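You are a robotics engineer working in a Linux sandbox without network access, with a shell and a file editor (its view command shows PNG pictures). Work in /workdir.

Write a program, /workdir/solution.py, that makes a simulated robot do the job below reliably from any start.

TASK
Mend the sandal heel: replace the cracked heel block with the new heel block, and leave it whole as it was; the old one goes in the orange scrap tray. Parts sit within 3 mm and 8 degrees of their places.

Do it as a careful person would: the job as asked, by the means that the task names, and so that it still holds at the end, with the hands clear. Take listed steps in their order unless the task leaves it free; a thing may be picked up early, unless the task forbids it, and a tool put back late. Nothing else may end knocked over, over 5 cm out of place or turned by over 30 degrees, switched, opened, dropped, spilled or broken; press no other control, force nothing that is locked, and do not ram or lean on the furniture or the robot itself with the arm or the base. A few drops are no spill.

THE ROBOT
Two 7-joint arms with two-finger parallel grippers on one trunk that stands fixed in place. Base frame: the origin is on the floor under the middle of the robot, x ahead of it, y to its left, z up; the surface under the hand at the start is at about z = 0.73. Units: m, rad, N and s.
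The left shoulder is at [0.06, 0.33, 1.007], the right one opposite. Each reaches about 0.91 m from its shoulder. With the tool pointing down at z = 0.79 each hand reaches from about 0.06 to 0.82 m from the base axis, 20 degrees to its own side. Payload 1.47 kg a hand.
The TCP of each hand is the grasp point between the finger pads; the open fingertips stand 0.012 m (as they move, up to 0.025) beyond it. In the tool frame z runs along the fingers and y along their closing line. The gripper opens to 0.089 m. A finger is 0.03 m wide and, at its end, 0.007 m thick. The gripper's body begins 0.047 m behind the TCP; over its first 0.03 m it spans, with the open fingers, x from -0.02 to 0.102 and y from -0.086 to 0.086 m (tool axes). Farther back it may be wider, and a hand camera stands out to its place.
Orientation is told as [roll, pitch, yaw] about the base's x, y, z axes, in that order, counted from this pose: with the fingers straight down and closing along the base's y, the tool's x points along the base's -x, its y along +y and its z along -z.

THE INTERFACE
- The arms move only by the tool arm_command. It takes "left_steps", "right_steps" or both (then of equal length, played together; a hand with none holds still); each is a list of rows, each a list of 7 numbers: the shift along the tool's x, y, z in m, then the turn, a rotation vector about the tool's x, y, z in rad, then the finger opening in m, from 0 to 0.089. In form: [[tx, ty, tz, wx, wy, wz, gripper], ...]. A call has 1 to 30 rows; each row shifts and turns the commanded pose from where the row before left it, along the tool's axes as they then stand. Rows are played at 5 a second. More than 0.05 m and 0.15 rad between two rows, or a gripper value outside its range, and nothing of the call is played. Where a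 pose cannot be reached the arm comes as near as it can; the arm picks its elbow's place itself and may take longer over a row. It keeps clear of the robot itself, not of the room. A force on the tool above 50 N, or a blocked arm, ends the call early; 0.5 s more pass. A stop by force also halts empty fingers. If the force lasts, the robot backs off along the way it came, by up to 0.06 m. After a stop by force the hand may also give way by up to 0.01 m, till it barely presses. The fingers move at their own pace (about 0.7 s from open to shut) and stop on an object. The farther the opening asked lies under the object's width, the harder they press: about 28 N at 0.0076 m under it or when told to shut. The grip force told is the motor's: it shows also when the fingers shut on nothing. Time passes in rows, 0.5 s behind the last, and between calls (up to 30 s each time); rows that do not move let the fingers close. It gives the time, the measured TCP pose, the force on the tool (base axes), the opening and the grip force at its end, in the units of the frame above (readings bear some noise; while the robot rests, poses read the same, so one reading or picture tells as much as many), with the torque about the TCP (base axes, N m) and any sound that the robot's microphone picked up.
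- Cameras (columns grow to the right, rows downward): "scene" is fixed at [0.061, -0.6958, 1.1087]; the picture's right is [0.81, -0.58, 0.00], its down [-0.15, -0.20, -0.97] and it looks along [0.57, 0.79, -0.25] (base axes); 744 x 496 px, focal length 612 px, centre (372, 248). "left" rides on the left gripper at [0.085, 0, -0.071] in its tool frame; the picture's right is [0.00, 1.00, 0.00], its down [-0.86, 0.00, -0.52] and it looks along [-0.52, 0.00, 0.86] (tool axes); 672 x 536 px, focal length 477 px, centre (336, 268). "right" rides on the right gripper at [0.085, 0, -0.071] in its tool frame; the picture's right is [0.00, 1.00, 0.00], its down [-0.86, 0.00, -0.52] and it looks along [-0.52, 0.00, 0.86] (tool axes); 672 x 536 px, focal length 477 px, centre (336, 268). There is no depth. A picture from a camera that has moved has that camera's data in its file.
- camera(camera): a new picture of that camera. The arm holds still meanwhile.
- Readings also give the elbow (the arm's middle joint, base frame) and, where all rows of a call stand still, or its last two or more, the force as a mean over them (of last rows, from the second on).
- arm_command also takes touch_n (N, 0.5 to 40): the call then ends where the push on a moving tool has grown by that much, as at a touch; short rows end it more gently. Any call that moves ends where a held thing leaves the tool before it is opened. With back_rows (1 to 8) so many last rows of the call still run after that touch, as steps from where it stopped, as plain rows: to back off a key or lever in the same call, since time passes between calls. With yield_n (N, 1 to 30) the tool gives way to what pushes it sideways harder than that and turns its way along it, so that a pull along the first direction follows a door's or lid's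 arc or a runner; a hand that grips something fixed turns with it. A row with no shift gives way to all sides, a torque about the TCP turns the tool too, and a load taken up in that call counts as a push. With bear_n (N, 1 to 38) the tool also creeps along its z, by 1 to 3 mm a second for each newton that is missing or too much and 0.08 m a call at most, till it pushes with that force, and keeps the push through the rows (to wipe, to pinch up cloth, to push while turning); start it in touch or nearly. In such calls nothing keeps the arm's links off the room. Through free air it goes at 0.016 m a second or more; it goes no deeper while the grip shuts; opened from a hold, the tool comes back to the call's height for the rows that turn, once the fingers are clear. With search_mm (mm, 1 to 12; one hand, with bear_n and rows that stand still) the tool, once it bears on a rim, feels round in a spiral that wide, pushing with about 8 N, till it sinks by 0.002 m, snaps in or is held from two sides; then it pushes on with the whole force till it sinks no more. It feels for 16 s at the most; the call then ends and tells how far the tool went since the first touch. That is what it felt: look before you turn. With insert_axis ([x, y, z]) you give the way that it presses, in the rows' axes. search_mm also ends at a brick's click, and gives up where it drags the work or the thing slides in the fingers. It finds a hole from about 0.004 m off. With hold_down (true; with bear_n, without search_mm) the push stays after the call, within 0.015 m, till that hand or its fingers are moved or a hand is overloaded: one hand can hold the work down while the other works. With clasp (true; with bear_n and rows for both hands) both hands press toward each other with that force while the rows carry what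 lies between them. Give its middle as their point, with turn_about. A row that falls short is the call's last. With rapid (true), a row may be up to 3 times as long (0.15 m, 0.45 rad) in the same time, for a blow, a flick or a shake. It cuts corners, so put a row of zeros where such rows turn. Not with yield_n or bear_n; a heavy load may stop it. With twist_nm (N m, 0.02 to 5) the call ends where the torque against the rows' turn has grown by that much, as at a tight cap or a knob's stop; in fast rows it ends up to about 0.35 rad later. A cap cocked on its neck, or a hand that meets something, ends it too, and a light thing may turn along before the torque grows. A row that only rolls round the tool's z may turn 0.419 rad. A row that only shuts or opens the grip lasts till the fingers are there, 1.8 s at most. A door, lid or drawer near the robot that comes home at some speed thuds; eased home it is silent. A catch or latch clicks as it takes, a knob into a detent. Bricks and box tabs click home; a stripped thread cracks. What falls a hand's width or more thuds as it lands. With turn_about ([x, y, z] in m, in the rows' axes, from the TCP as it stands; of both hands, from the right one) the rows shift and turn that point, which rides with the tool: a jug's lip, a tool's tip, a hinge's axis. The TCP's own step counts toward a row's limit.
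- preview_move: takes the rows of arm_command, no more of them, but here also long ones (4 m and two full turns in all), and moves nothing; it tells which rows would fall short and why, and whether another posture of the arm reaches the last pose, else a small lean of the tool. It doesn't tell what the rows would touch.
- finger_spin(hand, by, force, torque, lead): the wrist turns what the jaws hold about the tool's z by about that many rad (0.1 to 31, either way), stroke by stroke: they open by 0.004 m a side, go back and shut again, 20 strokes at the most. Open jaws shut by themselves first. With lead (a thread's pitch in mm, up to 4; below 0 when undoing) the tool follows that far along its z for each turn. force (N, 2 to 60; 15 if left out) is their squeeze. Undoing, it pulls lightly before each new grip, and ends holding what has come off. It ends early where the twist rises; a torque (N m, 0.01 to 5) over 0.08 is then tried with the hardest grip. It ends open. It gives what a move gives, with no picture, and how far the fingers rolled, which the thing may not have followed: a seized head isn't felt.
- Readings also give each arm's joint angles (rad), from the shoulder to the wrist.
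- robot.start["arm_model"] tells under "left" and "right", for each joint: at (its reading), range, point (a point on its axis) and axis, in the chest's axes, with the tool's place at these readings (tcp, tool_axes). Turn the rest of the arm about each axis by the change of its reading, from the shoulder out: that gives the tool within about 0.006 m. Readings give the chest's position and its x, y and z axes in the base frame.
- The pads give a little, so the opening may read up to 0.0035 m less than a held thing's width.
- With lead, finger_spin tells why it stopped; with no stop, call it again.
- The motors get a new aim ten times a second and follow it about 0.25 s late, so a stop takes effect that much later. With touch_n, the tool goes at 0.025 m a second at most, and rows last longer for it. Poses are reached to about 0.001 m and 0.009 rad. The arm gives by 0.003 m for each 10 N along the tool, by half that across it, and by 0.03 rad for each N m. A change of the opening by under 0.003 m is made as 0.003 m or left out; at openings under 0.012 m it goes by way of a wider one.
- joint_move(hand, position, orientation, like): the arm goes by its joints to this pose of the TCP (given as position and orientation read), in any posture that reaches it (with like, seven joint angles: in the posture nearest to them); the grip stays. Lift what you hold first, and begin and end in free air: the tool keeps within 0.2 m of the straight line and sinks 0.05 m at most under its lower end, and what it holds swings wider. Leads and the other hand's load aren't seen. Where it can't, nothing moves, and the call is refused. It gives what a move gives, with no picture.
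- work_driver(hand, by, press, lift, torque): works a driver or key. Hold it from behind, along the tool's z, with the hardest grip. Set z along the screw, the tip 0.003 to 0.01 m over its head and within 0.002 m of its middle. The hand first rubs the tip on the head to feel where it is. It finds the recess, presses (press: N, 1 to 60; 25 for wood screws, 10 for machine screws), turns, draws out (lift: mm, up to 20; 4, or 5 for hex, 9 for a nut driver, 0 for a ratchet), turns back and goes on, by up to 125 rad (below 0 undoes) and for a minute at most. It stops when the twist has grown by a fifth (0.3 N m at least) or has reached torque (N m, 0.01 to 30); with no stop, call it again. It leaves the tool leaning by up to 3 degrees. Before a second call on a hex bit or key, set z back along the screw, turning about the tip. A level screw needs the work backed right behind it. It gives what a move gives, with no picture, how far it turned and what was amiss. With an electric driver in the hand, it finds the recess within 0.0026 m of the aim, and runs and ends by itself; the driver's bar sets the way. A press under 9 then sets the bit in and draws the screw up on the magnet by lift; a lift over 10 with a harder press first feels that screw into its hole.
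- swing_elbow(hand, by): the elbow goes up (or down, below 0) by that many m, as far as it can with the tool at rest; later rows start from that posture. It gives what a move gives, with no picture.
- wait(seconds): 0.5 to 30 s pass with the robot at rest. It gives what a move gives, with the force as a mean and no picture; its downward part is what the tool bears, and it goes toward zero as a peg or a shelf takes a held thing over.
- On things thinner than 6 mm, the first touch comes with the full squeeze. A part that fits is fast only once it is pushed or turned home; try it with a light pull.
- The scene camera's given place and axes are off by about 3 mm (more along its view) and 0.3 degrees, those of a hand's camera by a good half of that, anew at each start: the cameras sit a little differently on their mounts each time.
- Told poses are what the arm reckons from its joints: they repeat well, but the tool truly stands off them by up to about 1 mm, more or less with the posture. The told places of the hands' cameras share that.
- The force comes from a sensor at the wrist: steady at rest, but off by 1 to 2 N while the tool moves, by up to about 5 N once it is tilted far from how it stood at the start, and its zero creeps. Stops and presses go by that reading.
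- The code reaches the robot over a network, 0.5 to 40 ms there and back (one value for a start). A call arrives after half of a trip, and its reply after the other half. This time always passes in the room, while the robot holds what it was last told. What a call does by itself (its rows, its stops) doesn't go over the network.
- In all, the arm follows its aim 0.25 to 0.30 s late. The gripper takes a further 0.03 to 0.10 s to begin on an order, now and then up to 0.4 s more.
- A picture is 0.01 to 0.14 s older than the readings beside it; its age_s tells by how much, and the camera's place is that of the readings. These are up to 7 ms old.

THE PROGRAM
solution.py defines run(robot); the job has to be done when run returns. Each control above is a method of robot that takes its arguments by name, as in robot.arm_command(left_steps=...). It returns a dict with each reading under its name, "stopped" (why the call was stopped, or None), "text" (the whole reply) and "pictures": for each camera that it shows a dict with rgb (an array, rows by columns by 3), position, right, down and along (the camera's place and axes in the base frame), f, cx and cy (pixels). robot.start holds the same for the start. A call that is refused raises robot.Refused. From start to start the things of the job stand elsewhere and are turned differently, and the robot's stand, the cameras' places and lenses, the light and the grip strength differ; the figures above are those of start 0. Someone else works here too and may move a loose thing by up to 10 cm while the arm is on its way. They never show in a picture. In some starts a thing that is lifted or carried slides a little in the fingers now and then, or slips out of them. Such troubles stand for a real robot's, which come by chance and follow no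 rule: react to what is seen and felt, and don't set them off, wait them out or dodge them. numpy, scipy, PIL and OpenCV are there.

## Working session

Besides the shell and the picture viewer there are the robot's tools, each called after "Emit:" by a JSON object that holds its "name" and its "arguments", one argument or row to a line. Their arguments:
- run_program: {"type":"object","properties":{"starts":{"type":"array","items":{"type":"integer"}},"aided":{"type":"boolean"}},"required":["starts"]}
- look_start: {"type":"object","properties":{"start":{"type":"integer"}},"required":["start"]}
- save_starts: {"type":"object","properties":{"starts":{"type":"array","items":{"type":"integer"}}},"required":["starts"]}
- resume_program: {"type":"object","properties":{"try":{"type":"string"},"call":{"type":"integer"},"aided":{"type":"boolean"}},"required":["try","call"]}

Start 0 reads:
time_s: 0.0
left_position: [0.3608, 0.1522, 1.1171]
left_orientation: [0.0, 0.0, 0.0]
left_contact_force: [0.0, 0.0, 0.0]
left_ft_torque: [0.0, 0.0, 0.0]
left_grip_width: 0.0887
left_finger_force: 0.0
left_joint angles: [0.97, -0.449, -0.325, 2.016, -0.14, 1.555, -2.461]
left_elbow: [0.028, 0.4071, 1.2931]
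right_position: [0.3701, -0.1274, 1.0708]
right_orientation: [0.0, 0.0, 0.0]
right_contact_force: [0.0, 0.0, 0.0]
right_ft_torque: [0.0, 0.0, 0.0]
right_grip_width: 0.0887
right_finger_force: 0.1
right_joint angles: [0.974, -0.391, -0.321, 2.107, -0.122, 1.408, -2.445]
right_elbow: [0.037, -0.393, 1.297]
chest position: [0.0, 0.0001, 1.0069]
chest axes: [[1.0, -0.0004, 0.0], [0.0004, 1.0, 0.0], [0.0, 0.0, 1.0]]
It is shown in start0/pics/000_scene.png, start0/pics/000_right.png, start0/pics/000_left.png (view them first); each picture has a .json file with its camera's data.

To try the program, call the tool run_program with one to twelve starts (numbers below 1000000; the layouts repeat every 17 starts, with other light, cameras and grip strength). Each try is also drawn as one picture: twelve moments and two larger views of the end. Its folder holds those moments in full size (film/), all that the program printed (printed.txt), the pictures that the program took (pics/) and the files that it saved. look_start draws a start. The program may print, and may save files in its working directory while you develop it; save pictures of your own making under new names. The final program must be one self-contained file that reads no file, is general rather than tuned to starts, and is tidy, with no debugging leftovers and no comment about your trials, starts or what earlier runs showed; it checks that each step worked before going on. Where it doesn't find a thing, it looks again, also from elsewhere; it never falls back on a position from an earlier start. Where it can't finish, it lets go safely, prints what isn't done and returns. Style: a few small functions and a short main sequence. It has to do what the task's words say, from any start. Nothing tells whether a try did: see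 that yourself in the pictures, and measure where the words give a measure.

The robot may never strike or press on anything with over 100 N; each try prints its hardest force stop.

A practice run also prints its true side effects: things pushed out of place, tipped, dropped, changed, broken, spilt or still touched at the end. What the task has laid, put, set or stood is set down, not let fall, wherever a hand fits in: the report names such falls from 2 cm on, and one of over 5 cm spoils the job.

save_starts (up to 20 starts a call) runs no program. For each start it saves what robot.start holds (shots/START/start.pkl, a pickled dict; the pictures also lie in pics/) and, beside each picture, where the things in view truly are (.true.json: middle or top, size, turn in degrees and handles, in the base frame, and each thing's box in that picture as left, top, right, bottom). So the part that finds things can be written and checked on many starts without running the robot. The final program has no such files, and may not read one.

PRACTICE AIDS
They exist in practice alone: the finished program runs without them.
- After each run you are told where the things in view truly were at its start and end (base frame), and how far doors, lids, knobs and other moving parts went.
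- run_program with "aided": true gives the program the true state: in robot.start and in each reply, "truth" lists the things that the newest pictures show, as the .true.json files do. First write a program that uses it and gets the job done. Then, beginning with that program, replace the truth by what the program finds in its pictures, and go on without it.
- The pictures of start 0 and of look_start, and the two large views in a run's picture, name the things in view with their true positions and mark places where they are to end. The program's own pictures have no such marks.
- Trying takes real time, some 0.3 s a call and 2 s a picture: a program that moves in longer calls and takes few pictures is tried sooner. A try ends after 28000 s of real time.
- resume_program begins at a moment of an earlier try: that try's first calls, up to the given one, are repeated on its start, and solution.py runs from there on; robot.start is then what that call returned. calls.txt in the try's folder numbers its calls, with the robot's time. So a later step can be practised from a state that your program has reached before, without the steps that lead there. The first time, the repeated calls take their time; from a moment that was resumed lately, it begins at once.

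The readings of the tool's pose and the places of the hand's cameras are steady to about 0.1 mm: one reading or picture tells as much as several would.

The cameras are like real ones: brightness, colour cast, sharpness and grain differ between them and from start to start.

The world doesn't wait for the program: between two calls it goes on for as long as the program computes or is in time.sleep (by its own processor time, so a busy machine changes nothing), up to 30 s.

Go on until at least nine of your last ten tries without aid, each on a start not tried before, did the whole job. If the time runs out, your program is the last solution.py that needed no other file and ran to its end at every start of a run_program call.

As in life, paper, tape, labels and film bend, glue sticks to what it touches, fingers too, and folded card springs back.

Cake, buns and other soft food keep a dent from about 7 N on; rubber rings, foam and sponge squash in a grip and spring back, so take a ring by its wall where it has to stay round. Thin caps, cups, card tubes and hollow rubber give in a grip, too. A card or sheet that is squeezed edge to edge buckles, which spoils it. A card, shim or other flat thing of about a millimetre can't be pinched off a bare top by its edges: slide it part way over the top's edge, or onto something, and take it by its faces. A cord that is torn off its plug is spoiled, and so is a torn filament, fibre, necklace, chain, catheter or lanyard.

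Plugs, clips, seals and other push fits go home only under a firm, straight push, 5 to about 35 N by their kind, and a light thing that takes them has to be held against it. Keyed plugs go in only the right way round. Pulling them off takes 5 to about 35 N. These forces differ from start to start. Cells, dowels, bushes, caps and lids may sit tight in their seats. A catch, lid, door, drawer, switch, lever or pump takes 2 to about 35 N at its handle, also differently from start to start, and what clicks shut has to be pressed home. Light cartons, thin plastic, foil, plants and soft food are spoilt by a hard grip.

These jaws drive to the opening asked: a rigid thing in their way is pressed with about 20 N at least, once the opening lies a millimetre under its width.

```bash
cd /workdir; ls -laR . | head -60; cat start0/pics/*.json
```

```text
.:
total 16
drwxr-xr-x  4 agent agent 4096 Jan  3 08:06 .
drwxr-xr-x 22 root  root  4096 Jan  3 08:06 ..
drwxr-xr-x  2 agent agent 4096 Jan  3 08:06 pics
drwxr-xr-x  3 agent agent 4096 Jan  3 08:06 start0

./pics:
total 8
drwxr-xr-x 2 agent agent 4096 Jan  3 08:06 .
drwxr-xr-x 4 agent agent 4096 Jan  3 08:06 ..

./start0:
total 12
drwxr-xr-x 3 agent agent 4096 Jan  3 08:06 .
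drwxr-xr-x 4 agent agent 4096 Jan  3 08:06 ..
drwxr-xr-x 2 agent agent 4096 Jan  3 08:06 pics

./start0/pics:
total 1352
drwxr-xr-x 2 agent agent   4096 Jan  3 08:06 .
drwxr-xr-x 3 agent agent   4096 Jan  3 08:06 ..
-rw-r--r-- 1 agent agent    194 Jan  1  1970 000_left.json
-rw-r--r-- 1 agent agent 427735 Jan  1  1970 000_left.png
-rw-r--r-- 1 agent agent    197 Jan  1  1970 000_right.json
-rw-r--r-- 1 agent agent 358157 Jan  1  1970 000_right.png
-rw-r--r-- 1 agent agent    198 Jan  1  1970 000_scene.json
-rw-r--r-- 1 agent agent 571688 Jan  1  1970 000_scene.png
{"position": [0.2767, 0.1523, 1.1881], "right": [0.0003, 1.0, 0.001], "down": [0.8565, -0.0008, 0.5162], "along": [0.5162, 0.0007, -0.8565], "f": 476.7, "cx": 336.0, "cy": 268.0, "age_s": 0.037}{"position": [0.2838, -0.1271, 1.1413], "right": [0.0012, 1.0, 0.0005], "down": [0.8564, -0.0012, 0.5164], "along": [0.5164, -0.0002, -0.8564], "f": 476.7, "cx": 336.0, "cy": 268.0, "age_s": 0.035}{"position": [0.061, -0.6958, 1.1087], "right": [0.8119, -0.5837, 0.0], "down": [-0.1458, -0.2028, -0.9683], "along": [0.5652, 0.7862, -0.2498], "f": 612.1, "cx": 372.0, "cy": 248.0, "age_s": 0.098}
```

View /workdir/start0/pics/000_scene.png

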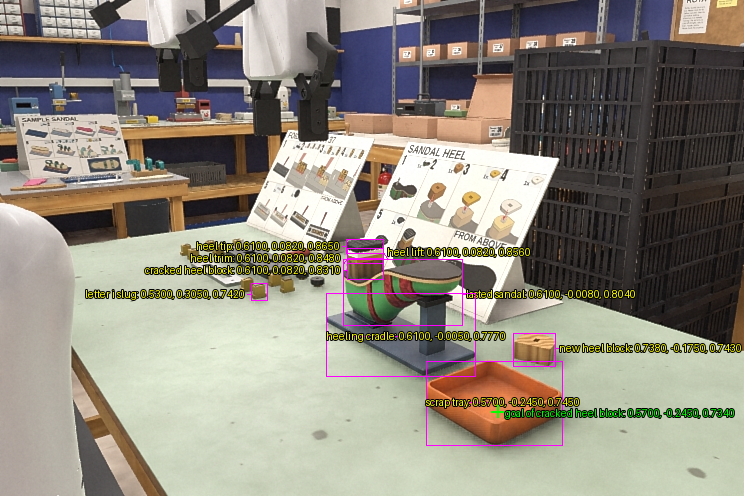

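View /workdir/start0/pics/000_right.png

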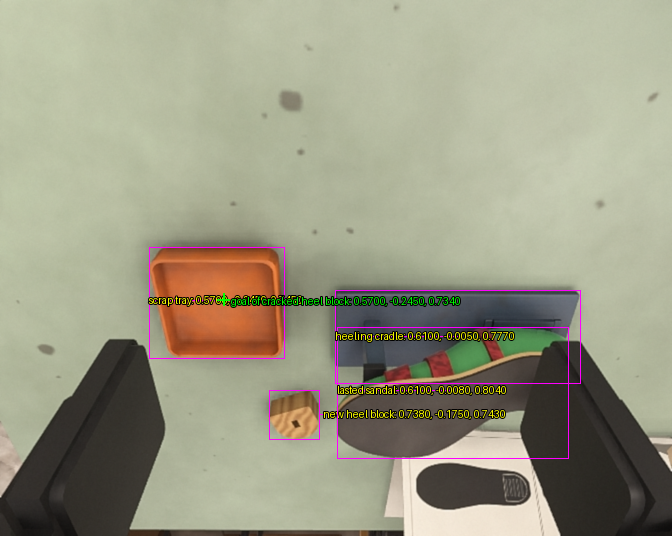

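View /workdir/start0/pics/000_left.png

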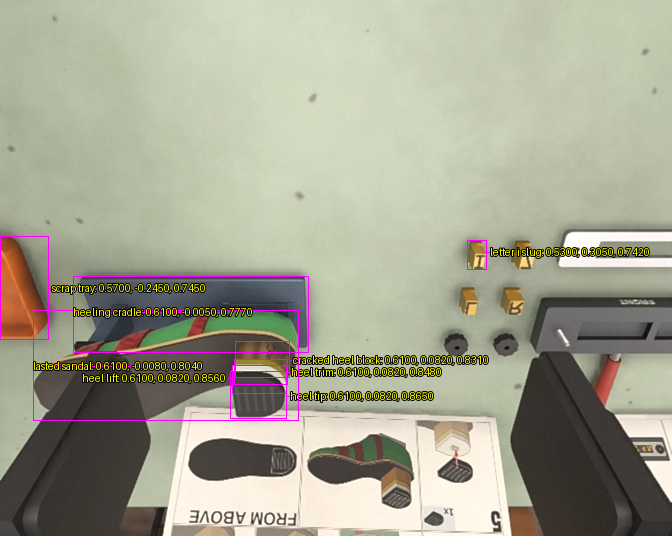

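Emit:
{"name": "save_starts", "arguments": {
  "starts": [0,1,2,3,4,5,6,7,8,9,10,11,12,13,14,15,16]
}}

```text
shots/0: start.pkl, pics/000_scene.true.json, pics/000_right.true.json, pics/000_left.true.json
shots/1: start.pkl, pics/000_scene.true.json, pics/000_right.true.json, pics/000_left.true.json
shots/2: start.pkl, pics/000_scene.true.json, pics/000_right.true.json, pics/000_left.true.json
shots/3: start.pkl, pics/000_scene.true.json, pics/000_right.true.json, pics/000_left.true.json
shots/4: start.pkl, pics/000_scene.true.json, pics/000_right.true.json, pics/000_left.true.json
shots/5: start.pkl, pics/000_scene.true.json, pics/000_right.true.json, pics/000_left.true.json
shots/6: start.pkl, pics/000_scene.true.json, pics/000_right.true.json, pics/000_left.true.json
shots/7: start.pkl, pics/000_scene.true.json, pics/000_right.true.json, pics/000_left.true.json
shots/8: start.pkl, pics/000_scene.true.json, pics/000_right.true.json, pics/000_left.true.json
shots/9: start.pkl, pics/000_scene.true.json, pics/000_right.true.json, pics/000_left.true.json
shots/10: start.pkl, pics/000_scene.true.json, pics/000_right.true.json, pics/000_left.true.json
shots/11: start.pkl, pics/000_scene.true.json, pics/000_right.true.json, pics/000_left.true.json
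shots/12: start.pkl, pics/000_scene.true.json, pics/000_right.true.json, pics/000_left.true.json
shots/13: start.pkl, pics/000_scene.true.json, pics/000_right.true.json, pics/000_left.true.json
shots/14: start.pkl, pics/000_scene.true.json, pics/000_right.true.json, pics/000_left.true.json
shots/15: start.pkl, pics/000_scene.true.json, pics/000_right.true.json, pics/000_left.true.json
shots/16: start.pkl, pics/000_scene.true.json, pics/000_right.true.json, pics/000_left.true.json
```

```bash
cd /workdir; ls -R shots | head -40; cat shots/0/pics/*.true.json; nproc; python3 -c "import cv2,scipy,numpy;print(cv2.__version__,scipy.__version__,numpy.__version__)"; pip list 2>/dev/null
```

```text
shots:
0
1
10
11
12
13
14
15
16
2
3
4
5
6
7
8
9

shots/0:
pics
start.pkl

shots/0/pics:
000_left.json
000_left.png
000_left.true.json
000_right.json
000_right.png
000_right.true.json
000_scene.json
000_scene.png
000_scene.true.json

shots/1:
pics
start.pkl

shots/1/pics:
000_left.json
{"time_s": 0.0, "things": [{"name": "new heel block", "centre": [0.738, -0.175, 0.743], "size": [0.048, 0.052, 0.026], "yaw": -158.0, "tilt": 0, "foot_top_z": [0.73, 0.756]}, {"name": "heel trim", "centre": [0.61, 0.082, 0.848], "size": [0.048, 0.052, 0.008], "yaw": -90.0, "tilt": 0, "foot_top_z": [0.844, 0.852], "box": [234, 359, 287, 384]}, {"name": "heel lift", "centre": [0.61, 0.082, 0.856], "size": [0.048, 0.052, 0.008], "yaw": -90.0, "tilt": 0, "foot_top_z": [0.852, 0.86], "box": [232, 365, 286, 393]}, {"name": "heel tip", "centre": [0.61, 0.082, 0.865], "size": [0.048, 0.052, 0.009], "yaw": -90.0, "tilt": 0, "foot_top_z": [0.86, 0.87], "box": [230, 371, 286, 418]}, {"name": "cracked heel block", "centre": [0.61, 0.082, 0.831], "size": [0.048, 0.052, 0.026], "yaw": -90.0, "tilt": 0, "foot_top_z":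 [0.818, 0.844], "box": [235, 341, 289, 377]}, {"name": "orange scrap tray", "top": [0.57, -0.245, 0.734], "size": [0.104, 0.104], "yaw": -90.0}, {"name": "lasted sandal", "centre": [0.61, -0.008, 0.804], "size": [0.241, 0.091, 0.123], "yaw": -90.0, "tilt": 0, "foot_top_z": [0.742, 0.867], "box": [33, 310, 298, 420]}, {"name": "scrap tray", "centre": [0.57, -0.245, 0.745], "size": [0.12, 0.12, 0.03], "yaw": -90.0, "tilt": 0, "foot_top_z": [0.73, 0.76], "box": [0, 236, 48, 339]}, {"name": "heeling cradle", "centre": [0.61, -0.005, 0.777], "size": [0.25, 0.1, 0.095], "yaw": -90.0, "tilt": 0, "foot_top_z": [0.73, 0.825], "box": [73, 276, 308, 352]}, {"name": "letter i slug", "centre": [0.53, 0.305, 0.742], "size": [0.012, 0.026, 0.024], "yaw": -90.0, "tilt": 0, "foot_top_z": [0.73, 0.754], "box": [467, 240, 486, 269]}]}{"time_s": 0.0, "things": [{"name": "new heel block", "centre": [0.738, -0.175, 0.743], "size": [0.048, 0.052, 0.026], "yaw": -158.0, "tilt": 0, "foot_top_z": [0.73, 0.756], "box": [269, 390, 319, 439]}, {"name": "heel trim", "centre": [0.61, 0.082, 0.848], "size": [0.048, 0.052, 0.008], "yaw": -90.0, "tilt": 0, "foot_top_z": [0.844, 0.852]}, {"name": "heel lift", "centre": [0.61, 0.082, 0.856], "size": [0.048, 0.052, 0.008], "yaw": -90.0, "tilt": 0, "foot_top_z": [0.852, 0.86]}, {"name": "heel tip", "centre": [0.61, 0.082, 0.865], "size": [0.048, 0.052, 0.009], "yaw": -90.0, "tilt": 0, "foot_top_z": [0.86, 0.87]}, {"name": "cracked heel block", "centre": [0.61, 0.082, 0.831], "size": [0.048, 0.052, 0.026], "yaw": -90.0, "tilt": 0, "foot_top_z": [0.818, 0.844]}, {"name": "orange scrap tray", "top": [0.57, -0.245, 0.734], "size": [0.104, 0.104], "yaw": -90.0}, {"name": "lasted sandal", "centre": [0.61, -0.008, 0.804], "size": [0.241, 0.091, 0.123], "yaw": -90.0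, "tilt": 0, "foot_top_z": [0.742, 0.867], "box": [337, 327, 568, 458]}, {"name": "scrap tray", "centre": [0.57, -0.245, 0.745], "size": [0.12, 0.12, 0.03], "yaw": -90.0, "tilt": 0, "foot_top_z": [0.73, 0.76], "box": [149, 247, 284, 358]}, {"name": "heeling cradle", "centre": [0.61, -0.005, 0.777], "size": [0.25, 0.1, 0.095], "yaw": -90.0, "tilt": 0, "foot_top_z": [0.73, 0.825], "box": [335, 290, 580, 383]}, {"name": "letter i slug", "centre": [0.53, 0.305, 0.742], "size": [0.012, 0.026, 0.024], "yaw": -90.0, "tilt": 0, "foot_top_z": [0.73, 0.754]}]}{"time_s": 0.0, "things": [{"name": "new heel block", "centre": [0.738, -0.175, 0.743], "size": [0.048, 0.052, 0.026], "yaw": -158.0, "tilt": 0, "foot_top_z": [0.73, 0.756], "box": [513, 333, 555, 366]}, {"name": "heel trim", "centre": [0.61, 0.082, 0.848], "size": [0.048, 0.052, 0.008], "yaw": -90.0, "tilt": 0, "foot_top_z": [0.844, 0.852], "box": [347, 253, 383, 263]}, {"name": "heel lift", "centre": [0.61, 0.082, 0.856], "size": [0.048, 0.052, 0.008], "yaw": -90.0, "tilt": 0, "foot_top_z": [0.852, 0.86], "box": [347, 248, 383, 258]}, {"name": "heel tip", "centre": [0.61, 0.082, 0.865], "size": [0.048, 0.052, 0.009], "yaw": -90.0, "tilt": 0, "foot_top_z": [0.86, 0.87], "box": [346, 239, 383, 253]}, {"name": "cracked heel block", "centre": [0.61, 0.082, 0.831], "size": [0.048, 0.052, 0.026], "yaw": -90.0, "tilt": 0, "foot_top_z": [0.818, 0.844], "box": [347, 258, 383, 279]}, {"name": "orange scrap tray", "top": [0.57, -0.245, 0.734], "size": [0.104, 0.104], "yaw": -90.0}, {"name": "lasted sandal", "centre": [0.61, -0.008, 0.804], "size": [0.241, 0.091, 0.123], "yaw": -90.0, "tilt": 0, "foot_top_z": [0.742, 0.867], "box": [343, 259, 462, 325]}, {"name": "scrap tray", "centre": [0.57, -0.245, 0.745], "size": [0.12, 0.12, 0.03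], "yaw": -90.0, "tilt": 0, "foot_top_z": [0.73, 0.76], "box": [426, 361, 562, 445]}, {"name": "heeling cradle", "centre": [0.61, -0.005, 0.777], "size": [0.25, 0.1, 0.095], "yaw": -90.0, "tilt": 0, "foot_top_z": [0.73, 0.825], "box": [326, 293, 475, 376]}, {"name": "letter i slug", "centre": [0.53, 0.305, 0.742], "size": [0.012, 0.026, 0.024], "yaw": -90.0, "tilt": 0, "foot_top_z": [0.73, 0.754], "box": [251, 283, 267, 300]}]}2
4.12.0 1.16.1 2.3.5
```

```bash
cd /workdir; cat > show_truth.py <<'E'
import json,pickle,sys
for s in range(17):
    d=pickle.load(open(f'shots/{s}/start.pkl','rb'))
    th={}
    for c in ('scene','left','right'):
        for t in json.load(open(f'shots/{s}/pics/000_{c}.true.json'))['things']: th[t['name']]=t
    print('==',s,'L',d['left_position'],d['left_orientation'],'R',d['right_position'],'chest',d['chest position'],'scene',d['pictures']['scene']['position'],d['pictures']['scene']['f'],d['pictures']['left']['f'])
    for n,t in th.items(): print('   ',n,t.get('centre',t.get('top')),t['size'],t['yaw'],t.get('tilt'),t.get('foot_top_z'))
E
python3 show_truth.py; python3 -c "
import pickle
d=pickle.load(open('shots/0/start.pkl','rb'))
for k,v in d.items():
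    if k!='pictures': print(repr(k),v)
print({k:v for k,v in d['pictures']['left'].items() if k!='rgb'})
"
```

```text
== 0 L [0.3608, 0.1522, 1.1171] [0.0, 0.0, 0.0] R [0.3701, -0.1274, 1.0708] chest [0.0, 0.0001, 1.0069] scene [ 0.061  -0.6958  1.1087] 612.1 476.7
    new heel block [0.738, -0.175, 0.743] [0.048, 0.052, 0.026] -158.0 0 [0.73, 0.756]
    heel trim [0.61, 0.082, 0.848] [0.048, 0.052, 0.008] -90.0 0 [0.844, 0.852]
    heel lift [0.61, 0.082, 0.856] [0.048, 0.052, 0.008] -90.0 0 [0.852, 0.86]
    heel tip [0.61, 0.082, 0.865] [0.048, 0.052, 0.009] -90.0 0 [0.86, 0.87]
    cracked heel block [0.61, 0.082, 0.831] [0.048, 0.052, 0.026] -90.0 0 [0.818, 0.844]
    orange scrap tray [0.57, -0.245, 0.734] [0.104, 0.104] -90.0 None None
    lasted sandal [0.61, -0.008, 0.804] [0.241, 0.091, 0.123] -90.0 0 [0.742, 0.867]
    scrap tray [0.57, -0.245, 0.745] [0.12, 0.12, 0.03] -90.0 0 [0.73, 0.76]
    heeling cradle [0.61, -0.005, 0.777] [0.25, 0.1, 0.095] -90.0 0 [0.73, 0.825]
    letter i slug [0.53, 0.305, 0.742] [0.012, 0.026, 0.024] -90.0 0 [0.73, 0.754]
== 1 L [0.3905, 0.248, 1.111] [0.0, 0.001, -0.002] R [0.3775, -0.1035, 1.1384] chest [-0.0001, -0.0002, 1.007] scene [0.228  0.9774 1.0871] 681.4 476.7
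    new heel block [0.596, 0.12, 0.743] [0.048, 0.052, 0.026] 28.0 0 [0.73, 0.756]
    heel trim [0.71, 0.182, 0.848] [0.048, 0.052, 0.008] -90.0 0 [0.844, 0.852]
    heel lift [0.71, 0.182, 0.856] [0.048, 0.052, 0.008] -90.0 0 [0.852, 0.86]
    heel tip [0.71, 0.182, 0.865] [0.048, 0.052, 0.009] -90.0 0 [0.86, 0.87]
    cracked heel block [0.71, 0.182, 0.831] [0.048, 0.052, 0.026] -90.0 0 [0.818, 0.844]
    orange scrap tray [0.67, -0.145, 0.734] [0.104, 0.104] -90.0 None None
== 2 L [0.4269, 0.2796, 1.0478] [0.0, 0.0, -0.002] R [0.3867, -0.0634, 1.1003] chest [-0.0001, 0.0001, 1.007] scene [0.3239 0.8673 1.1088] 653.3 476.7
    new heel block [0.537, 0.259, 0.743] [0.048, 0.052, 0.026] 115.0 0 [0.73, 0.756]
    heel trim [0.61, 0.132, 0.848] [0.048, 0.052, 0.008] -90.0 0 [0.844, 0.852]
    heel lift [0.61, 0.132, 0.856] [0.048, 0.052, 0.008] -90.0 0 [0.852, 0.86]
    heel tip [0.61, 0.132, 0.865] [0.048, 0.052, 0.009] -90.0 0 [0.86, 0.87]
    cracked heel block [0.61, 0.132, 0.831] [0.048, 0.052, 0.026] -90.0 0 [0.818, 0.844]
    orange scrap tray [0.57, -0.195, 0.734] [0.104, 0.104] -90.0 None None
    letter i slug [0.53, 0.355, 0.742] [0.012, 0.026, 0.024] -90.0 0 [0.73, 0.754]
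    figure seven slug [0.53, 0.405, 0.742] [0.014, 0.026, 0.024] -90.0 0 [0.73, 0.754]
    letter l slug [0.59, 0.355, 0.742] [0.014, 0.026, 0.024] -90.0 0 [0.73, 0.754]
    letter r slug [0.59, 0.405, 0.742] [0.016, 0.026, 0.024] -90.0 0 [0.73, 0.754]
    lasted sandal [0.61, 0.042, 0.804] [0.241, 0.091, 0.123] -90.0 0 [0.742, 0.867]
    thumb nut [0.655, 0.41, 0.738] [0.028, 0.027, 0.016] 180.0 0 [0.73, 0.746]
    keeper plate [0.525, 0.547, 0.734] [0.198, 0.042, 0.008] -90.0 0 [0.73, 0.738]
    scrap tray [0.57, -0.195, 0.745] [0.12, 0.12, 0.03] -90.0 0 [0.73, 0.76]
    heeling cradle [0.61, 0.045, 0.777] [0.25, 0.1, 0.095] -90.0 0 [0.73, 0.825]
== 3 L [0.3607, 0.152, 1.1299] [0.0, 0.0, -0.002] R [0.4228, -0.1881, 1.0459] chest [0.0002, 0.0, 1.0069] scene [0.0508 0.8762 1.1855] 681.4 476.7
    new heel block [0.398, 0.127, 0.743] [0.048, 0.052, 0.026] 169.0 0 [0.73, 0.756]
    heel trim [0.66, 0.082, 0.848] [0.048, 0.052, 0.008] -90.0 0 [0.844, 0.852]
    heel lift [0.66, 0.082, 0.856] [0.048, 0.052, 0.008] -90.0 0 [0.852, 0.86]
    heel tip [0.66, 0.082, 0.865] [0.048, 0.052, 0.009] -90.0 0 [0.86, 0.87]
    cracked heel block [0.66, 0.082, 0.831] [0.048, 0.052, 0.026] -90.0 0 [0.818, 0.844]
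    orange scrap tray [0.62, -0.245, 0.734] [0.104, 0.104] -90.0 None None
    scrap tray [0.62, -0.245, 0.745] [0.12, 0.12, 0.03] -90.0 0 [0.73, 0.76]
    lasted sandal [0.66, -0.008, 0.804] [0.241, 0.091, 0.123] -90.0 0 [0.742, 0.867]
    heeling cradle [0.66, -0.005, 0.777] [0.25, 0.1, 0.095] -90.0 0 [0.73, 0.825]
== 4 L [0.3682, 0.2804, 1.1374] [0.0, 0.0, 0.0] R [0.3874, -0.054, 1.0644] chest [-0.0002, 0.0001, 1.0071] scene [0.1303 1.1622 1.4034] 681.4 476.7
    new heel block [0.532, 0.118, 0.743] [0.048, 0.052, 0.026] -65.0 0 [0.73, 0.756]
    heel trim [0.66, 0.182, 0.848] [0.048, 0.052, 0.008] -90.0 0 [0.844, 0.852]
    heel lift [0.66, 0.182, 0.856] [0.048, 0.052, 0.008] -90.0 0 [0.852, 0.86]
    heel tip [0.66, 0.182, 0.865] [0.048, 0.052, 0.009] -90.0 0 [0.86, 0.87]
    cracked heel block [0.66, 0.182, 0.831] [0.048, 0.052, 0.026] -90.0 0 [0.818, 0.844]
    orange scrap tray [0.62, -0.145, 0.734] [0.104, 0.104] -90.0 None None
    lasted sandal [0.66, 0.092, 0.804] [0.241, 0.091, 0.123] -90.0 0 [0.742, 0.867]
    scrap tray [0.62, -0.145, 0.745] [0.12, 0.12, 0.03] -90.0 0 [0.73, 0.76]
    heeling cradle [0.66, 0.095, 0.777] [0.25, 0.1, 0.095] -90.0 0 [0.73, 0.825]
== 5 L [0.4007, 0.2316, 1.1088] [0.0, 0.0, 0.002] R [0.378, -0.1019, 1.1283] chest [0.0001, -0.0001, 1.007] scene [0.0087 0.7981 1.0957] 680.8 476.7
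    new heel block [0.712, 0.158, 0.743] [0.048, 0.052, 0.026] 101.0 0 [0.73, 0.756]
    heel trim [0.61, 0.133, 0.848] [0.048, 0.052, 0.008] -90.0 0 [0.844, 0.852]
    heel lift [0.61, 0.133, 0.856] [0.048, 0.052, 0.008] -90.0 0 [0.852, 0.86]
    heel tip [0.61, 0.133, 0.865] [0.048, 0.052, 0.009] -90.0 0 [0.86, 0.87]
    cracked heel block [0.61, 0.132, 0.831] [0.048, 0.052, 0.026] -90.0 0 [0.818, 0.844]
    orange scrap tray [0.57, -0.195, 0.734] [0.104, 0.104] -90.0 None None
    lasted sandal [0.61, 0.042, 0.804] [0.241, 0.091, 0.123] -90.0 0 [0.742, 0.867]
    letter i slug [0.53, 0.355, 0.742] [0.012, 0.026, 0.024] -90.0 0 [0.73, 0.754]
    figure seven slug [0.53, 0.405, 0.742] [0.014, 0.026, 0.024] -90.0 0 [0.73, 0.754]
    letter l slug [0.59, 0.355, 0.742] [0.014, 0.026, 0.024] -90.0 0 [0.73, 0.754]
    scrap tray [0.57, -0.195, 0.745] [0.12, 0.12, 0.03] -90.0 0 [0.73, 0.76]
    letter r slug [0.59, 0.405, 0.742] [0.016, 0.026, 0.024] -90.0 0 [0.73, 0.754]
== 6 L [0.3811, 0.2615, 1.0706] [-0.005, -0.002, 0.0] R [0.4471, -0.1197, 1.045] chest [-0.0001, 0.0, 1.007] scene [0.2622 0.8874 1.2114] 681.4 476.7
    new heel block [0.603, 0.241, 0.743] [0.048, 0.052, 0.026] -50.0 0 [0.73, 0.756]
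    heel trim [0.61, 0.132, 0.848] [0.048, 0.052, 0.008] -90.0 0 [0.844, 0.852]
    heel lift [0.61, 0.132, 0.856] [0.048, 0.052, 0.008] -90.0 0 [0.852, 0.86]
    heel tip [0.61, 0.132, 0.865] [0.048, 0.052, 0.009] -90.0 0 [0.86, 0.87]
    cracked heel block [0.61, 0.132, 0.831] [0.048, 0.052, 0.026] -90.0 0 [0.818, 0.844]
    orange scrap tray [0.57, -0.195, 0.734] [0.104, 0.104] -90.0 None None
    lasted sandal [0.61, 0.042, 0.804] [0.241, 0.091, 0.123] -90.0 0 [0.742, 0.867]
    scrap tray [0.57, -0.195, 0.745] [0.12, 0.12, 0.03] -90.0 0 [0.73, 0.76]
    letter i slug [0.53, 0.355, 0.742] [0.012, 0.026, 0.024] -90.0 0 [0.73, 0.754]
    heeling cradle [0.61, 0.045, 0.777] [0.25, 0.1, 0.095] -90.0 0 [0.73, 0.825]
    figure seven slug [0.53, 0.405, 0.742] [0.014, 0.026, 0.024] -90.0 0 [0.73, 0.754]
    letter l slug [0.59, 0.355, 0.742] [0.014, 0.026, 0.024] -90.0 0 [0.73, 0.754]
    letter r slug [0.59, 0.405, 0.742] [0.016, 0.026, 0.024] -90.0 0 [0.73, 0.754]
    thumb nut [0.655, 0.35, 0.738] [0.028, 0.027, 0.016] 180.0 0 [0.73, 0.746]
== 7 L [0.352, 0.1719, 1.1436] [0.0, 0.0, -0.003] R [0.3698, -0.1282, 1.1049] chest [0.0001, 0.0001, 1.007] scene [0.4733 0.9016 1.0777] 660.0 476.7
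    new heel block [0.587, 0.244, 0.743] [0.048, 0.052, 0.026] 75.0 0 [0.73, 0.756]
    heel trim [0.61, 0.132, 0.848] [0.048, 0.052, 0.008] -90.0 0 [0.844, 0.852]
    heel lift [0.61, 0.132, 0.856] [0.048, 0.052, 0.008] -90.0 0 [0.852, 0.86]
    heel tip [0.61, 0.132, 0.865] [0.048, 0.052, 0.009] -90.0 0 [0.86, 0.87]
    cracked heel block [0.61, 0.132, 0.831] [0.048, 0.052, 0.026] -90.0 0 [0.818, 0.844]
    orange scrap tray [0.57, -0.195, 0.734] [0.104, 0.104] -90.0 None None
    lasted sandal [0.61, 0.042, 0.804] [0.241, 0.091, 0.123] -90.0 0 [0.742, 0.867]
    scrap tray [0.57, -0.195, 0.745] [0.12, 0.12, 0.03] -90.0 0 [0.73, 0.76]
== 8 L [0.348, 0.1795, 1.0983] [0.0, 0.002, 0.0] R [0.3773, -0.1054, 1.1282] chest [0.0001, 0.0001, 1.0068] scene [0.0551 0.8071 1.1445] 681.4 476.7
    new heel block [0.461, 0.21, 0.743] [0.048, 0.052, 0.026] 138.0 0 [0.73, 0.756]
    heel trim [0.61, 0.132, 0.848] [0.048, 0.052, 0.008] -90.0 0 [0.844, 0.852]
    heel lift [0.61, 0.132, 0.856] [0.048, 0.052, 0.008] -90.0 0 [0.852, 0.86]
    heel tip [0.61, 0.132, 0.865] [0.048, 0.052, 0.009] -90.0 0 [0.86, 0.87]
    cracked heel block [0.61, 0.132, 0.831] [0.048, 0.052, 0.026] -90.0 0 [0.818, 0.844]
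    orange scrap tray [0.57, -0.195, 0.734] [0.104, 0.104] -90.0 None None
    lasted sandal [0.61, 0.042, 0.804] [0.241, 0.091, 0.123] -90.0 0 [0.742, 0.867]
    letter i slug [0.53, 0.355, 0.742] [0.012, 0.026, 0.024] -90.0 0 [0.73, 0.754]
    scrap tray [0.57, -0.195, 0.745] [0.12, 0.12, 0.03] -90.0 0 [0.73, 0.76]
== 9 L [0.3699, 0.2786, 1.1442] [0.002, 0.0, 0.002] R [0.3829, -0.0828, 1.066] chest [0.0001, -0.0, 1.007] scene [0.0189 0.7969 1.1397] 679.6 476.7
    new heel block [0.687, 0.283, 0.743] [0.048, 0.052, 0.026] -101.0 0 [0.73, 0.756]
    heel trim [0.71, 0.183, 0.848] [0.048, 0.052, 0.008] -90.0 0 [0.844, 0.852]
    heel lift [0.71, 0.183, 0.856] [0.048, 0.052, 0.008] -90.0 0 [0.852, 0.86]
    heel tip [0.71, 0.183, 0.865] [0.048, 0.052, 0.009] -90.0 0 [0.86, 0.87]
    cracked heel block [0.71, 0.182, 0.831] [0.048, 0.052, 0.026] -90.0 0 [0.818, 0.844]
    orange scrap tray [0.67, -0.145, 0.734] [0.104, 0.104] -90.0 None None
    scrap tray [0.67, -0.145, 0.745] [0.12, 0.12, 0.03] -90.0 0 [0.73, 0.76]
== 10 L [0.3952, 0.2411, 1.0992] [0.0, -0.002, 0.0] R [0.3642, -0.1438, 1.1347] chest [-0.0001, 0.0001, 1.007] scene [ 0.0187 -0.7241  1.1152] 667.0 476.7
    new heel block [0.483, 0.226, 0.743] [0.048, 0.052, 0.026] 138.0 0 [0.73, 0.756]
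    heel trim [0.66, 0.082, 0.848] [0.048, 0.052, 0.008] -90.0 0 [0.844, 0.852]
    heel lift [0.66, 0.082, 0.856] [0.048, 0.052, 0.008] -90.0 0 [0.852, 0.86]
    heel tip [0.66, 0.082, 0.865] [0.048, 0.052, 0.009] -90.0 0 [0.86, 0.87]
    cracked heel block [0.66, 0.082, 0.831] [0.048, 0.052, 0.026] -90.0 0 [0.818, 0.844]
    orange scrap tray [0.62, -0.245, 0.734] [0.104, 0.104] -90.0 None None
    letter i slug [0.58, 0.305, 0.742] [0.012, 0.026, 0.024] -90.0 0 [0.73, 0.754]
    figure seven slug [0.58, 0.355, 0.742] [0.014, 0.026, 0.024] -90.0 0 [0.73, 0.754]
    letter l slug [0.64, 0.305, 0.742] [0.014, 0.026, 0.024] -90.0 0 [0.73, 0.754]
    letter r slug [0.64, 0.355, 0.742] [0.016, 0.026, 0.024] -90.0 0 [0.73, 0.754]
== 11 L [0.3511, 0.1727, 1.1168] [0.002, 0.0, -0.002] R [0.3772, -0.1055, 1.1289] chest [-0.0001, -0.0002, 1.0071] scene [0.0111 0.7778 1.1354] 681.4 476.7
    new heel block [0.467, 0.077, 0.743] [0.048, 0.052, 0.026] -134.0 0 [0.73, 0.756]
    heel trim [0.61, 0.132, 0.848] [0.048, 0.052, 0.008] -90.0 0 [0.844, 0.852]
    heel lift [0.61, 0.132, 0.856] [0.048, 0.052, 0.008] -90.0 0 [0.852, 0.86]
    heel tip [0.61, 0.132, 0.865] [0.048, 0.052, 0.009] -90.0 0 [0.86, 0.87]
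    cracked heel block [0.61, 0.132, 0.831] [0.048, 0.052, 0.026] -90.0 0 [0.818, 0.844]
    orange scrap tray [0.57, -0.195, 0.734] [0.104, 0.104] -90.0 None None
    lasted sandal [0.61, 0.042, 0.804] [0.241, 0.091, 0.123] -90.0 0 [0.742, 0.867]
    scrap tray [0.57, -0.195, 0.745] [0.12, 0.12, 0.03] -90.0 0 [0.73, 0.76]
== 12 L [0.3847, 0.257, 1.1071] [0.002, -0.002, 0.0] R [0.4514, -0.1037, 1.054] chest [0.0001, 0.0001, 1.007] scene [-0.0993  0.8261  1.109 ] 681.4 476.7
    new heel block [0.475, 0.173, 0.743] [0.048, 0.052, 0.026] 63.0 0 [0.73, 0.756]
    heel trim [0.66, 0.183, 0.848] [0.048, 0.052, 0.008] -90.0 0 [0.844, 0.852]
    heel lift [0.66, 0.183, 0.856] [0.048, 0.052, 0.008] -90.0 0 [0.852, 0.86]
    heel tip [0.66, 0.183, 0.865] [0.048, 0.052, 0.009] -90.0 0 [0.86, 0.87]
    cracked heel block [0.66, 0.182, 0.831] [0.048, 0.052, 0.026] -90.0 0 [0.818, 0.844]
    orange scrap tray [0.62, -0.145, 0.734] [0.104, 0.104] -90.0 None None
    scrap tray [0.62, -0.145, 0.745] [0.12, 0.12, 0.03] -90.0 0 [0.73, 0.76]
    lasted sandal [0.66, 0.092, 0.804] [0.241, 0.091, 0.123] -90.0 0 [0.742, 0.867]
    heeling cradle [0.66, 0.095, 0.777] [0.25, 0.1, 0.095] -90.0 0 [0.73, 0.825]
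    letter i slug [0.58, 0.405, 0.742] [0.012, 0.026, 0.024] -90.0 0 [0.73, 0.754]
== 13 L [0.3912, 0.2469, 1.0776] [0.0, 0.0, -0.001] R [0.3826, -0.0831, 1.1104] chest [-0.0, 0.0, 1.0072] scene [-0.022  -0.9879  1.1849] 681.4 476.7
    new heel block [0.486, 0.186, 0.743] [0.048, 0.052, 0.026] 141.0 0 [0.73, 0.756]
    heel trim [0.66, 0.182, 0.848] [0.048, 0.052, 0.008] -90.0 0 [0.844, 0.852]
    heel lift [0.66, 0.182, 0.856] [0.048, 0.052, 0.008] -90.0 0 [0.852, 0.86]
    heel tip [0.66, 0.182, 0.865] [0.048, 0.052, 0.009] -90.0 0 [0.86, 0.87]
    cracked heel block [0.66, 0.182, 0.831] [0.048, 0.052, 0.026] -90.0 0 [0.818, 0.844]
    orange scrap tray [0.62, -0.145, 0.734] [0.104, 0.104] -90.0 None None
    lasted sandal [0.66, 0.092, 0.804] [0.241, 0.091, 0.123] -90.0 0 [0.742, 0.867]
    letter i slug [0.58, 0.405, 0.742] [0.012, 0.026, 0.024] -90.0 0 [0.73, 0.754]
    figure seven slug [0.58, 0.455, 0.742] [0.014, 0.026, 0.024] -90.0 0 [0.73, 0.754]
    scrap tray [0.62, -0.145, 0.745] [0.12, 0.12, 0.03] -90.0 0 [0.73, 0.76]
    letter l slug [0.64, 0.405, 0.742] [0.014, 0.026, 0.024] -90.0 0 [0.73, 0.754]
== 14 L [0.4729, 0.3602, 1.0535] [0.0, 0.0, 0.0] R [0.4611, -0.0404, 1.1214] chest [-0.0, -0.0001, 1.0072] scene [0.2597 1.4223 1.1845] 681.4 476.7
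    new heel block [0.497, 0.208, 0.743] [0.048, 0.052, 0.026] -99.0 0 [0.73, 0.756]
    heel trim [0.61, 0.233, 0.848] [0.048, 0.052, 0.008] -90.0 0 [0.844, 0.852]
    heel lift [0.61, 0.233, 0.856] [0.048, 0.052, 0.008] -90.0 0 [0.852, 0.86]
    heel tip [0.61, 0.233, 0.865] [0.048, 0.052, 0.009] -90.0 0 [0.86, 0.87]
    cracked heel block [0.61, 0.232, 0.831] [0.048, 0.052, 0.026] -90.0 0 [0.818, 0.844]
    orange scrap tray [0.57, -0.095, 0.734] [0.104, 0.104] -90.0 None None
    letter i slug [0.53, 0.455, 0.742] [0.012, 0.026, 0.024] -90.0 0 [0.73, 0.754]
    letter l slug [0.59, 0.455, 0.742] [0.014, 0.026, 0.024] -90.0 0 [0.73, 0.754]
    lasted sandal [0.61, 0.142, 0.804] [0.241, 0.091, 0.123] -90.0 0 [0.742, 0.867]
    figure seven slug [0.53, 0.505, 0.742] [0.014, 0.026, 0.024] -90.0 0 [0.73, 0.754]
    letter r slug [0.59, 0.505, 0.742] [0.016, 0.026, 0.024] -90.0 0 [0.73, 0.754]
    thumb nut [0.655, 0.51, 0.738] [0.028, 0.027, 0.016] -180.0 0 [0.73, 0.746]
    scrap tray [0.57, -0.095, 0.745] [0.12, 0.12, 0.03] -90.0 0 [0.73, 0.76]
    heeling cradle [0.61, 0.145, 0.777] [0.25, 0.1, 0.095] -90.0 0 [0.73, 0.825]
    keeper plate [0.525, 0.647, 0.734] [0.198, 0.042, 0.008] -90.0 0 [0.73, 0.738]
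== 15 L [0.3743, 0.2722, 1.1096] [0.0, 0.0, 0.0] R [0.38, -0.0944, 1.0854] chest [-0.0, 0.0001, 1.007] scene [0.1634 0.8056 1.0748] 681.4 476.7
    new heel block [0.592, 0.219, 0.743] [0.048, 0.052, 0.026] -90.0 0 [0.73, 0.756]
    heel trim [0.61, 0.132, 0.848] [0.048, 0.052, 0.008] -90.0 0 [0.844, 0.852]
    heel lift [0.61, 0.132, 0.856] [0.048, 0.052, 0.008] -90.0 0 [0.852, 0.86]
    heel tip [0.61, 0.132, 0.865] [0.048, 0.052, 0.009] -90.0 0 [0.86, 0.87]
    cracked heel block [0.61, 0.132, 0.831] [0.048, 0.052, 0.026] -90.0 0 [0.818, 0.844]
    orange scrap tray [0.57, -0.195, 0.734] [0.104, 0.104] -90.0 None None
    lasted sandal [0.61, 0.042, 0.804] [0.241, 0.091, 0.123] -90.0 0 [0.742, 0.867]
    letter i slug [0.53, 0.355, 0.742] [0.012, 0.026, 0.024] -90.0 0 [0.73, 0.754]
    scrap tray [0.57, -0.195, 0.745] [0.12, 0.12, 0.03] -90.0 0 [0.73, 0.76]
    figure seven slug [0.53, 0.405, 0.742] [0.014, 0.026, 0.024] -90.0 0 [0.73, 0.754]
    heeling cradle [0.61, 0.045, 0.777] [0.25, 0.1, 0.095] -90.0 0 [0.73, 0.825]
    letter l slug [0.59, 0.355, 0.742] [0.014, 0.026, 0.024] -90.0 0 [0.73, 0.754]
    letter r slug [0.59, 0.405, 0.742] [0.016, 0.026, 0.024] -90.0 0 [0.73, 0.754]
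== 16 L [0.4029, 0.228, 1.0468] [0.0, 0.0, 0.0] R [0.3883, -0.0485, 1.0908] chest [0.0, -0.0001, 1.007] scene [0.4105 0.9789 1.2063] 681.4 476.7
    new heel block [0.651, 0.316, 0.743] [0.048, 0.052, 0.026] -62.0 0 [0.73, 0.756]
    heel trim [0.71, 0.182, 0.848] [0.048, 0.052, 0.008] -90.0 0 [0.844, 0.852]
    heel lift [0.71, 0.182, 0.856] [0.048, 0.052, 0.008] -90.0 0 [0.852, 0.86]
    heel tip [0.71, 0.182, 0.865] [0.048, 0.052, 0.009] -90.0 0 [0.86, 0.87]
    cracked heel block [0.71, 0.182, 0.831] [0.048, 0.052, 0.026] -90.0 0 [0.818, 0.844]
    orange scrap tray [0.67, -0.145, 0.734] [0.104, 0.104] -90.0 None None
    lasted sandal [0.71, 0.092, 0.804] [0.241, 0.091, 0.123] -90.0 0 [0.742, 0.867]
    letter i slug [0.63, 0.405, 0.742] [0.012, 0.026, 0.024] -90.0 0 [0.73, 0.754]
    figure seven slug [0.63, 0.455, 0.742] [0.014, 0.026, 0.024] -90.0 0 [0.73, 0.754]
'stopped' None
'text' time_s: 0.0
left_position: [0.3608, 0.1522, 1.1171]
left_orientation: [0.0, 0.0, 0.0]
left_contact_force: [0.0, 0.0, 0.0]
left_ft_torque: [0.0, 0.0, 0.0]
left_grip_width: 0.0887
left_finger_force: 0.0
left_joint angles: [0.97, -0.449, -0.325, 2.016, -0.14, 1.555, -2.461]
left_elbow: [0.028, 0.4071, 1.2931]
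right_position: [0.3701, -0.1274, 1.0708]
right_orientation: [0.0, 0.0, 0.0]
right_contact_force: [0.0, 0.0, 0.0]
right_ft_torque: [0.0, 0.0, 0.0]
right_grip_width: 0.0887
right_finger_force: 0.1
right_joint angles: [0.974, -0.391, -0.321, 2.107, -0.122, 1.408, -2.445]
right_elbow: [0.037, -0.393, 1.297]
chest position: [0.0, 0.0001, 1.0069]
chest axes: [[1.0, -0.0004, 0.0], [0.0004, 1.0, 0.0], [0.0, 0.0, 1.0]]
'time_s' 0.0
'left_position' [0.3608, 0.1522, 1.1171]
'left_orientation' [0.0, 0.0, 0.0]
'left_contact_force' [0.0, 0.0, 0.0]
'left_ft_torque' [0.0, 0.0, 0.0]
'left_grip_width' 0.0887
'left_finger_force' 0.0
'left_joint angles' [0.97, -0.449, -0.325, 2.016, -0.14, 1.555, -2.461]
'left_elbow' [0.028, 0.4071, 1.2931]
'right_position' [0.3701, -0.1274, 1.0708]
'right_orientation' [0.0, 0.0, 0.0]
'right_contact_force' [0.0, 0.0, 0.0]
'right_ft_torque' [0.0, 0.0, 0.0]
'right_grip_width' 0.0887
'right_finger_force' 0.1
'right_joint angles' [0.974, -0.391, -0.321, 2.107, -0.122, 1.408, -2.445]
'right_elbow' [0.037, -0.393, 1.297]
'chest position' [0.0, 0.0001, 1.0069]
'chest axes' [[1.0, -0.0004, 0.0], [0.0004, 1.0, 0.0], [0.0, 0.0, 1.0]]
'arm_model' {'left': {'at': [0.97128, -0.4489, -0.32463, 2.01516, -0.13945, 1.55509, -2.46161], 'range': [[-3.05433, 3.05433], [-2.02458, 2.05949], [-3.05433, 3.05433], [-0.05236, 3.15905], [-3.05433, 3.05433], [-1.65806, 3.10669], [-3.05433, 3.05433]], 'point': [[0.06, 0.33, 0.0], [0.06, 0.33, 0.0], [-0.0117, 0.435, 0.264], [0.0274, 0.4074, 0.2856], [0.3015, 0.1999, 0.3568], [0.3015, 0.1999, 0.3568], [0.3607, 0.1522, 0.2598]], 'axis': [[0.0, 0.0, -1.0], [0.8256, 0.5643, 0.0], [0.2449, -0.3582, -0.901], [0.6203, 0.772, -0.1384], [-0.778, 0.628, 0.0161], [0.6281, 0.7781, 0.0006], [-0.0001, -0.0007, 1.0]], 'slides': [False, False, False,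 False, False, False, False], 'tcp': [0.3607, 0.1523, 0.11], 'tool_axes': [[-1.0, -0.0009, -0.0001], [-0.0009, 1.0, 0.0007], [0.0001, 0.0007, -1.0]]}, 'right': {'at': [0.97442, -0.3906, -0.32062, 2.10626, -0.122, 1.40883, -2.44538], 'range': [[-3.05433, 3.05433], [-2.02458, 2.05949], [-3.05433, 3.05433], [-0.05236, 3.15905], [-3.05433, 3.05433], [-1.65806, 3.10669], [-3.05433, 3.05433]], 'point': [[0.06, -0.33, 0.0], [0.06, -0.33, 0.0], [-0.0027, -0.4223, 0.2709], [0.0369, -0.3935, 0.2899], [0.3118, -0.176, 0.3106], [0.3118, -0.176, 0.3106], [0.3702, -0.1272, 0.2136]], 'axis': [[0.0, 0.0, 1.0], [-0.8274, 0.5616, 0.0], [-0.2138, -0.315, 0.9247], [-0.6215, 0.7741, 0.12], [0.7572, 0.6329, -0.1611], [-0.6413, 0.7673, -0.0001], [0.0002, 0.0, -1.0]], 'slides': [False, False, False, False, False, False, False], 'tcp': [0.3702, -0.1272, 0.0638], 'tool_axes': [[-1.0, 0.0, -0.0002], [0.0, 1.0, 0.0], [0.0002, 0.0, -1.0]]}}
{'position': array([0.2767, 0.1523, 1.1881]), 'right': array([3.e-04, 1.e+00, 1.e-03]), 'down': array([ 8.565e-01, -8.000e-04,  5.162e-01]), 'along': array([ 5.162e-01,  7.000e-04, -8.565e-01]), 'f': 476.7, 'cx': 336.0, 'cy': 268.0, 'age_s': 0.037}
```

```bash
cd /workdir; mkdir -p v; python3 -c "
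from PIL import Image
for c in ('scene','left','right'):
  for k,rng in enumerate([range(0,6),range(6,12),range(12,17)]):
    ims=[Image.open(f'shots/{s}/pics/000_{c}.png') for s in rng]
    w,h=ims[0].size
    M=Image.new('RGB',(w*3,h*2))
    for i,im in enumerate(ims): M.paste(im,((i%3)*w,(i//3)*h))
    M.save(f'v/m_{c}{k}.png')
"
```

```text
(no output)
```

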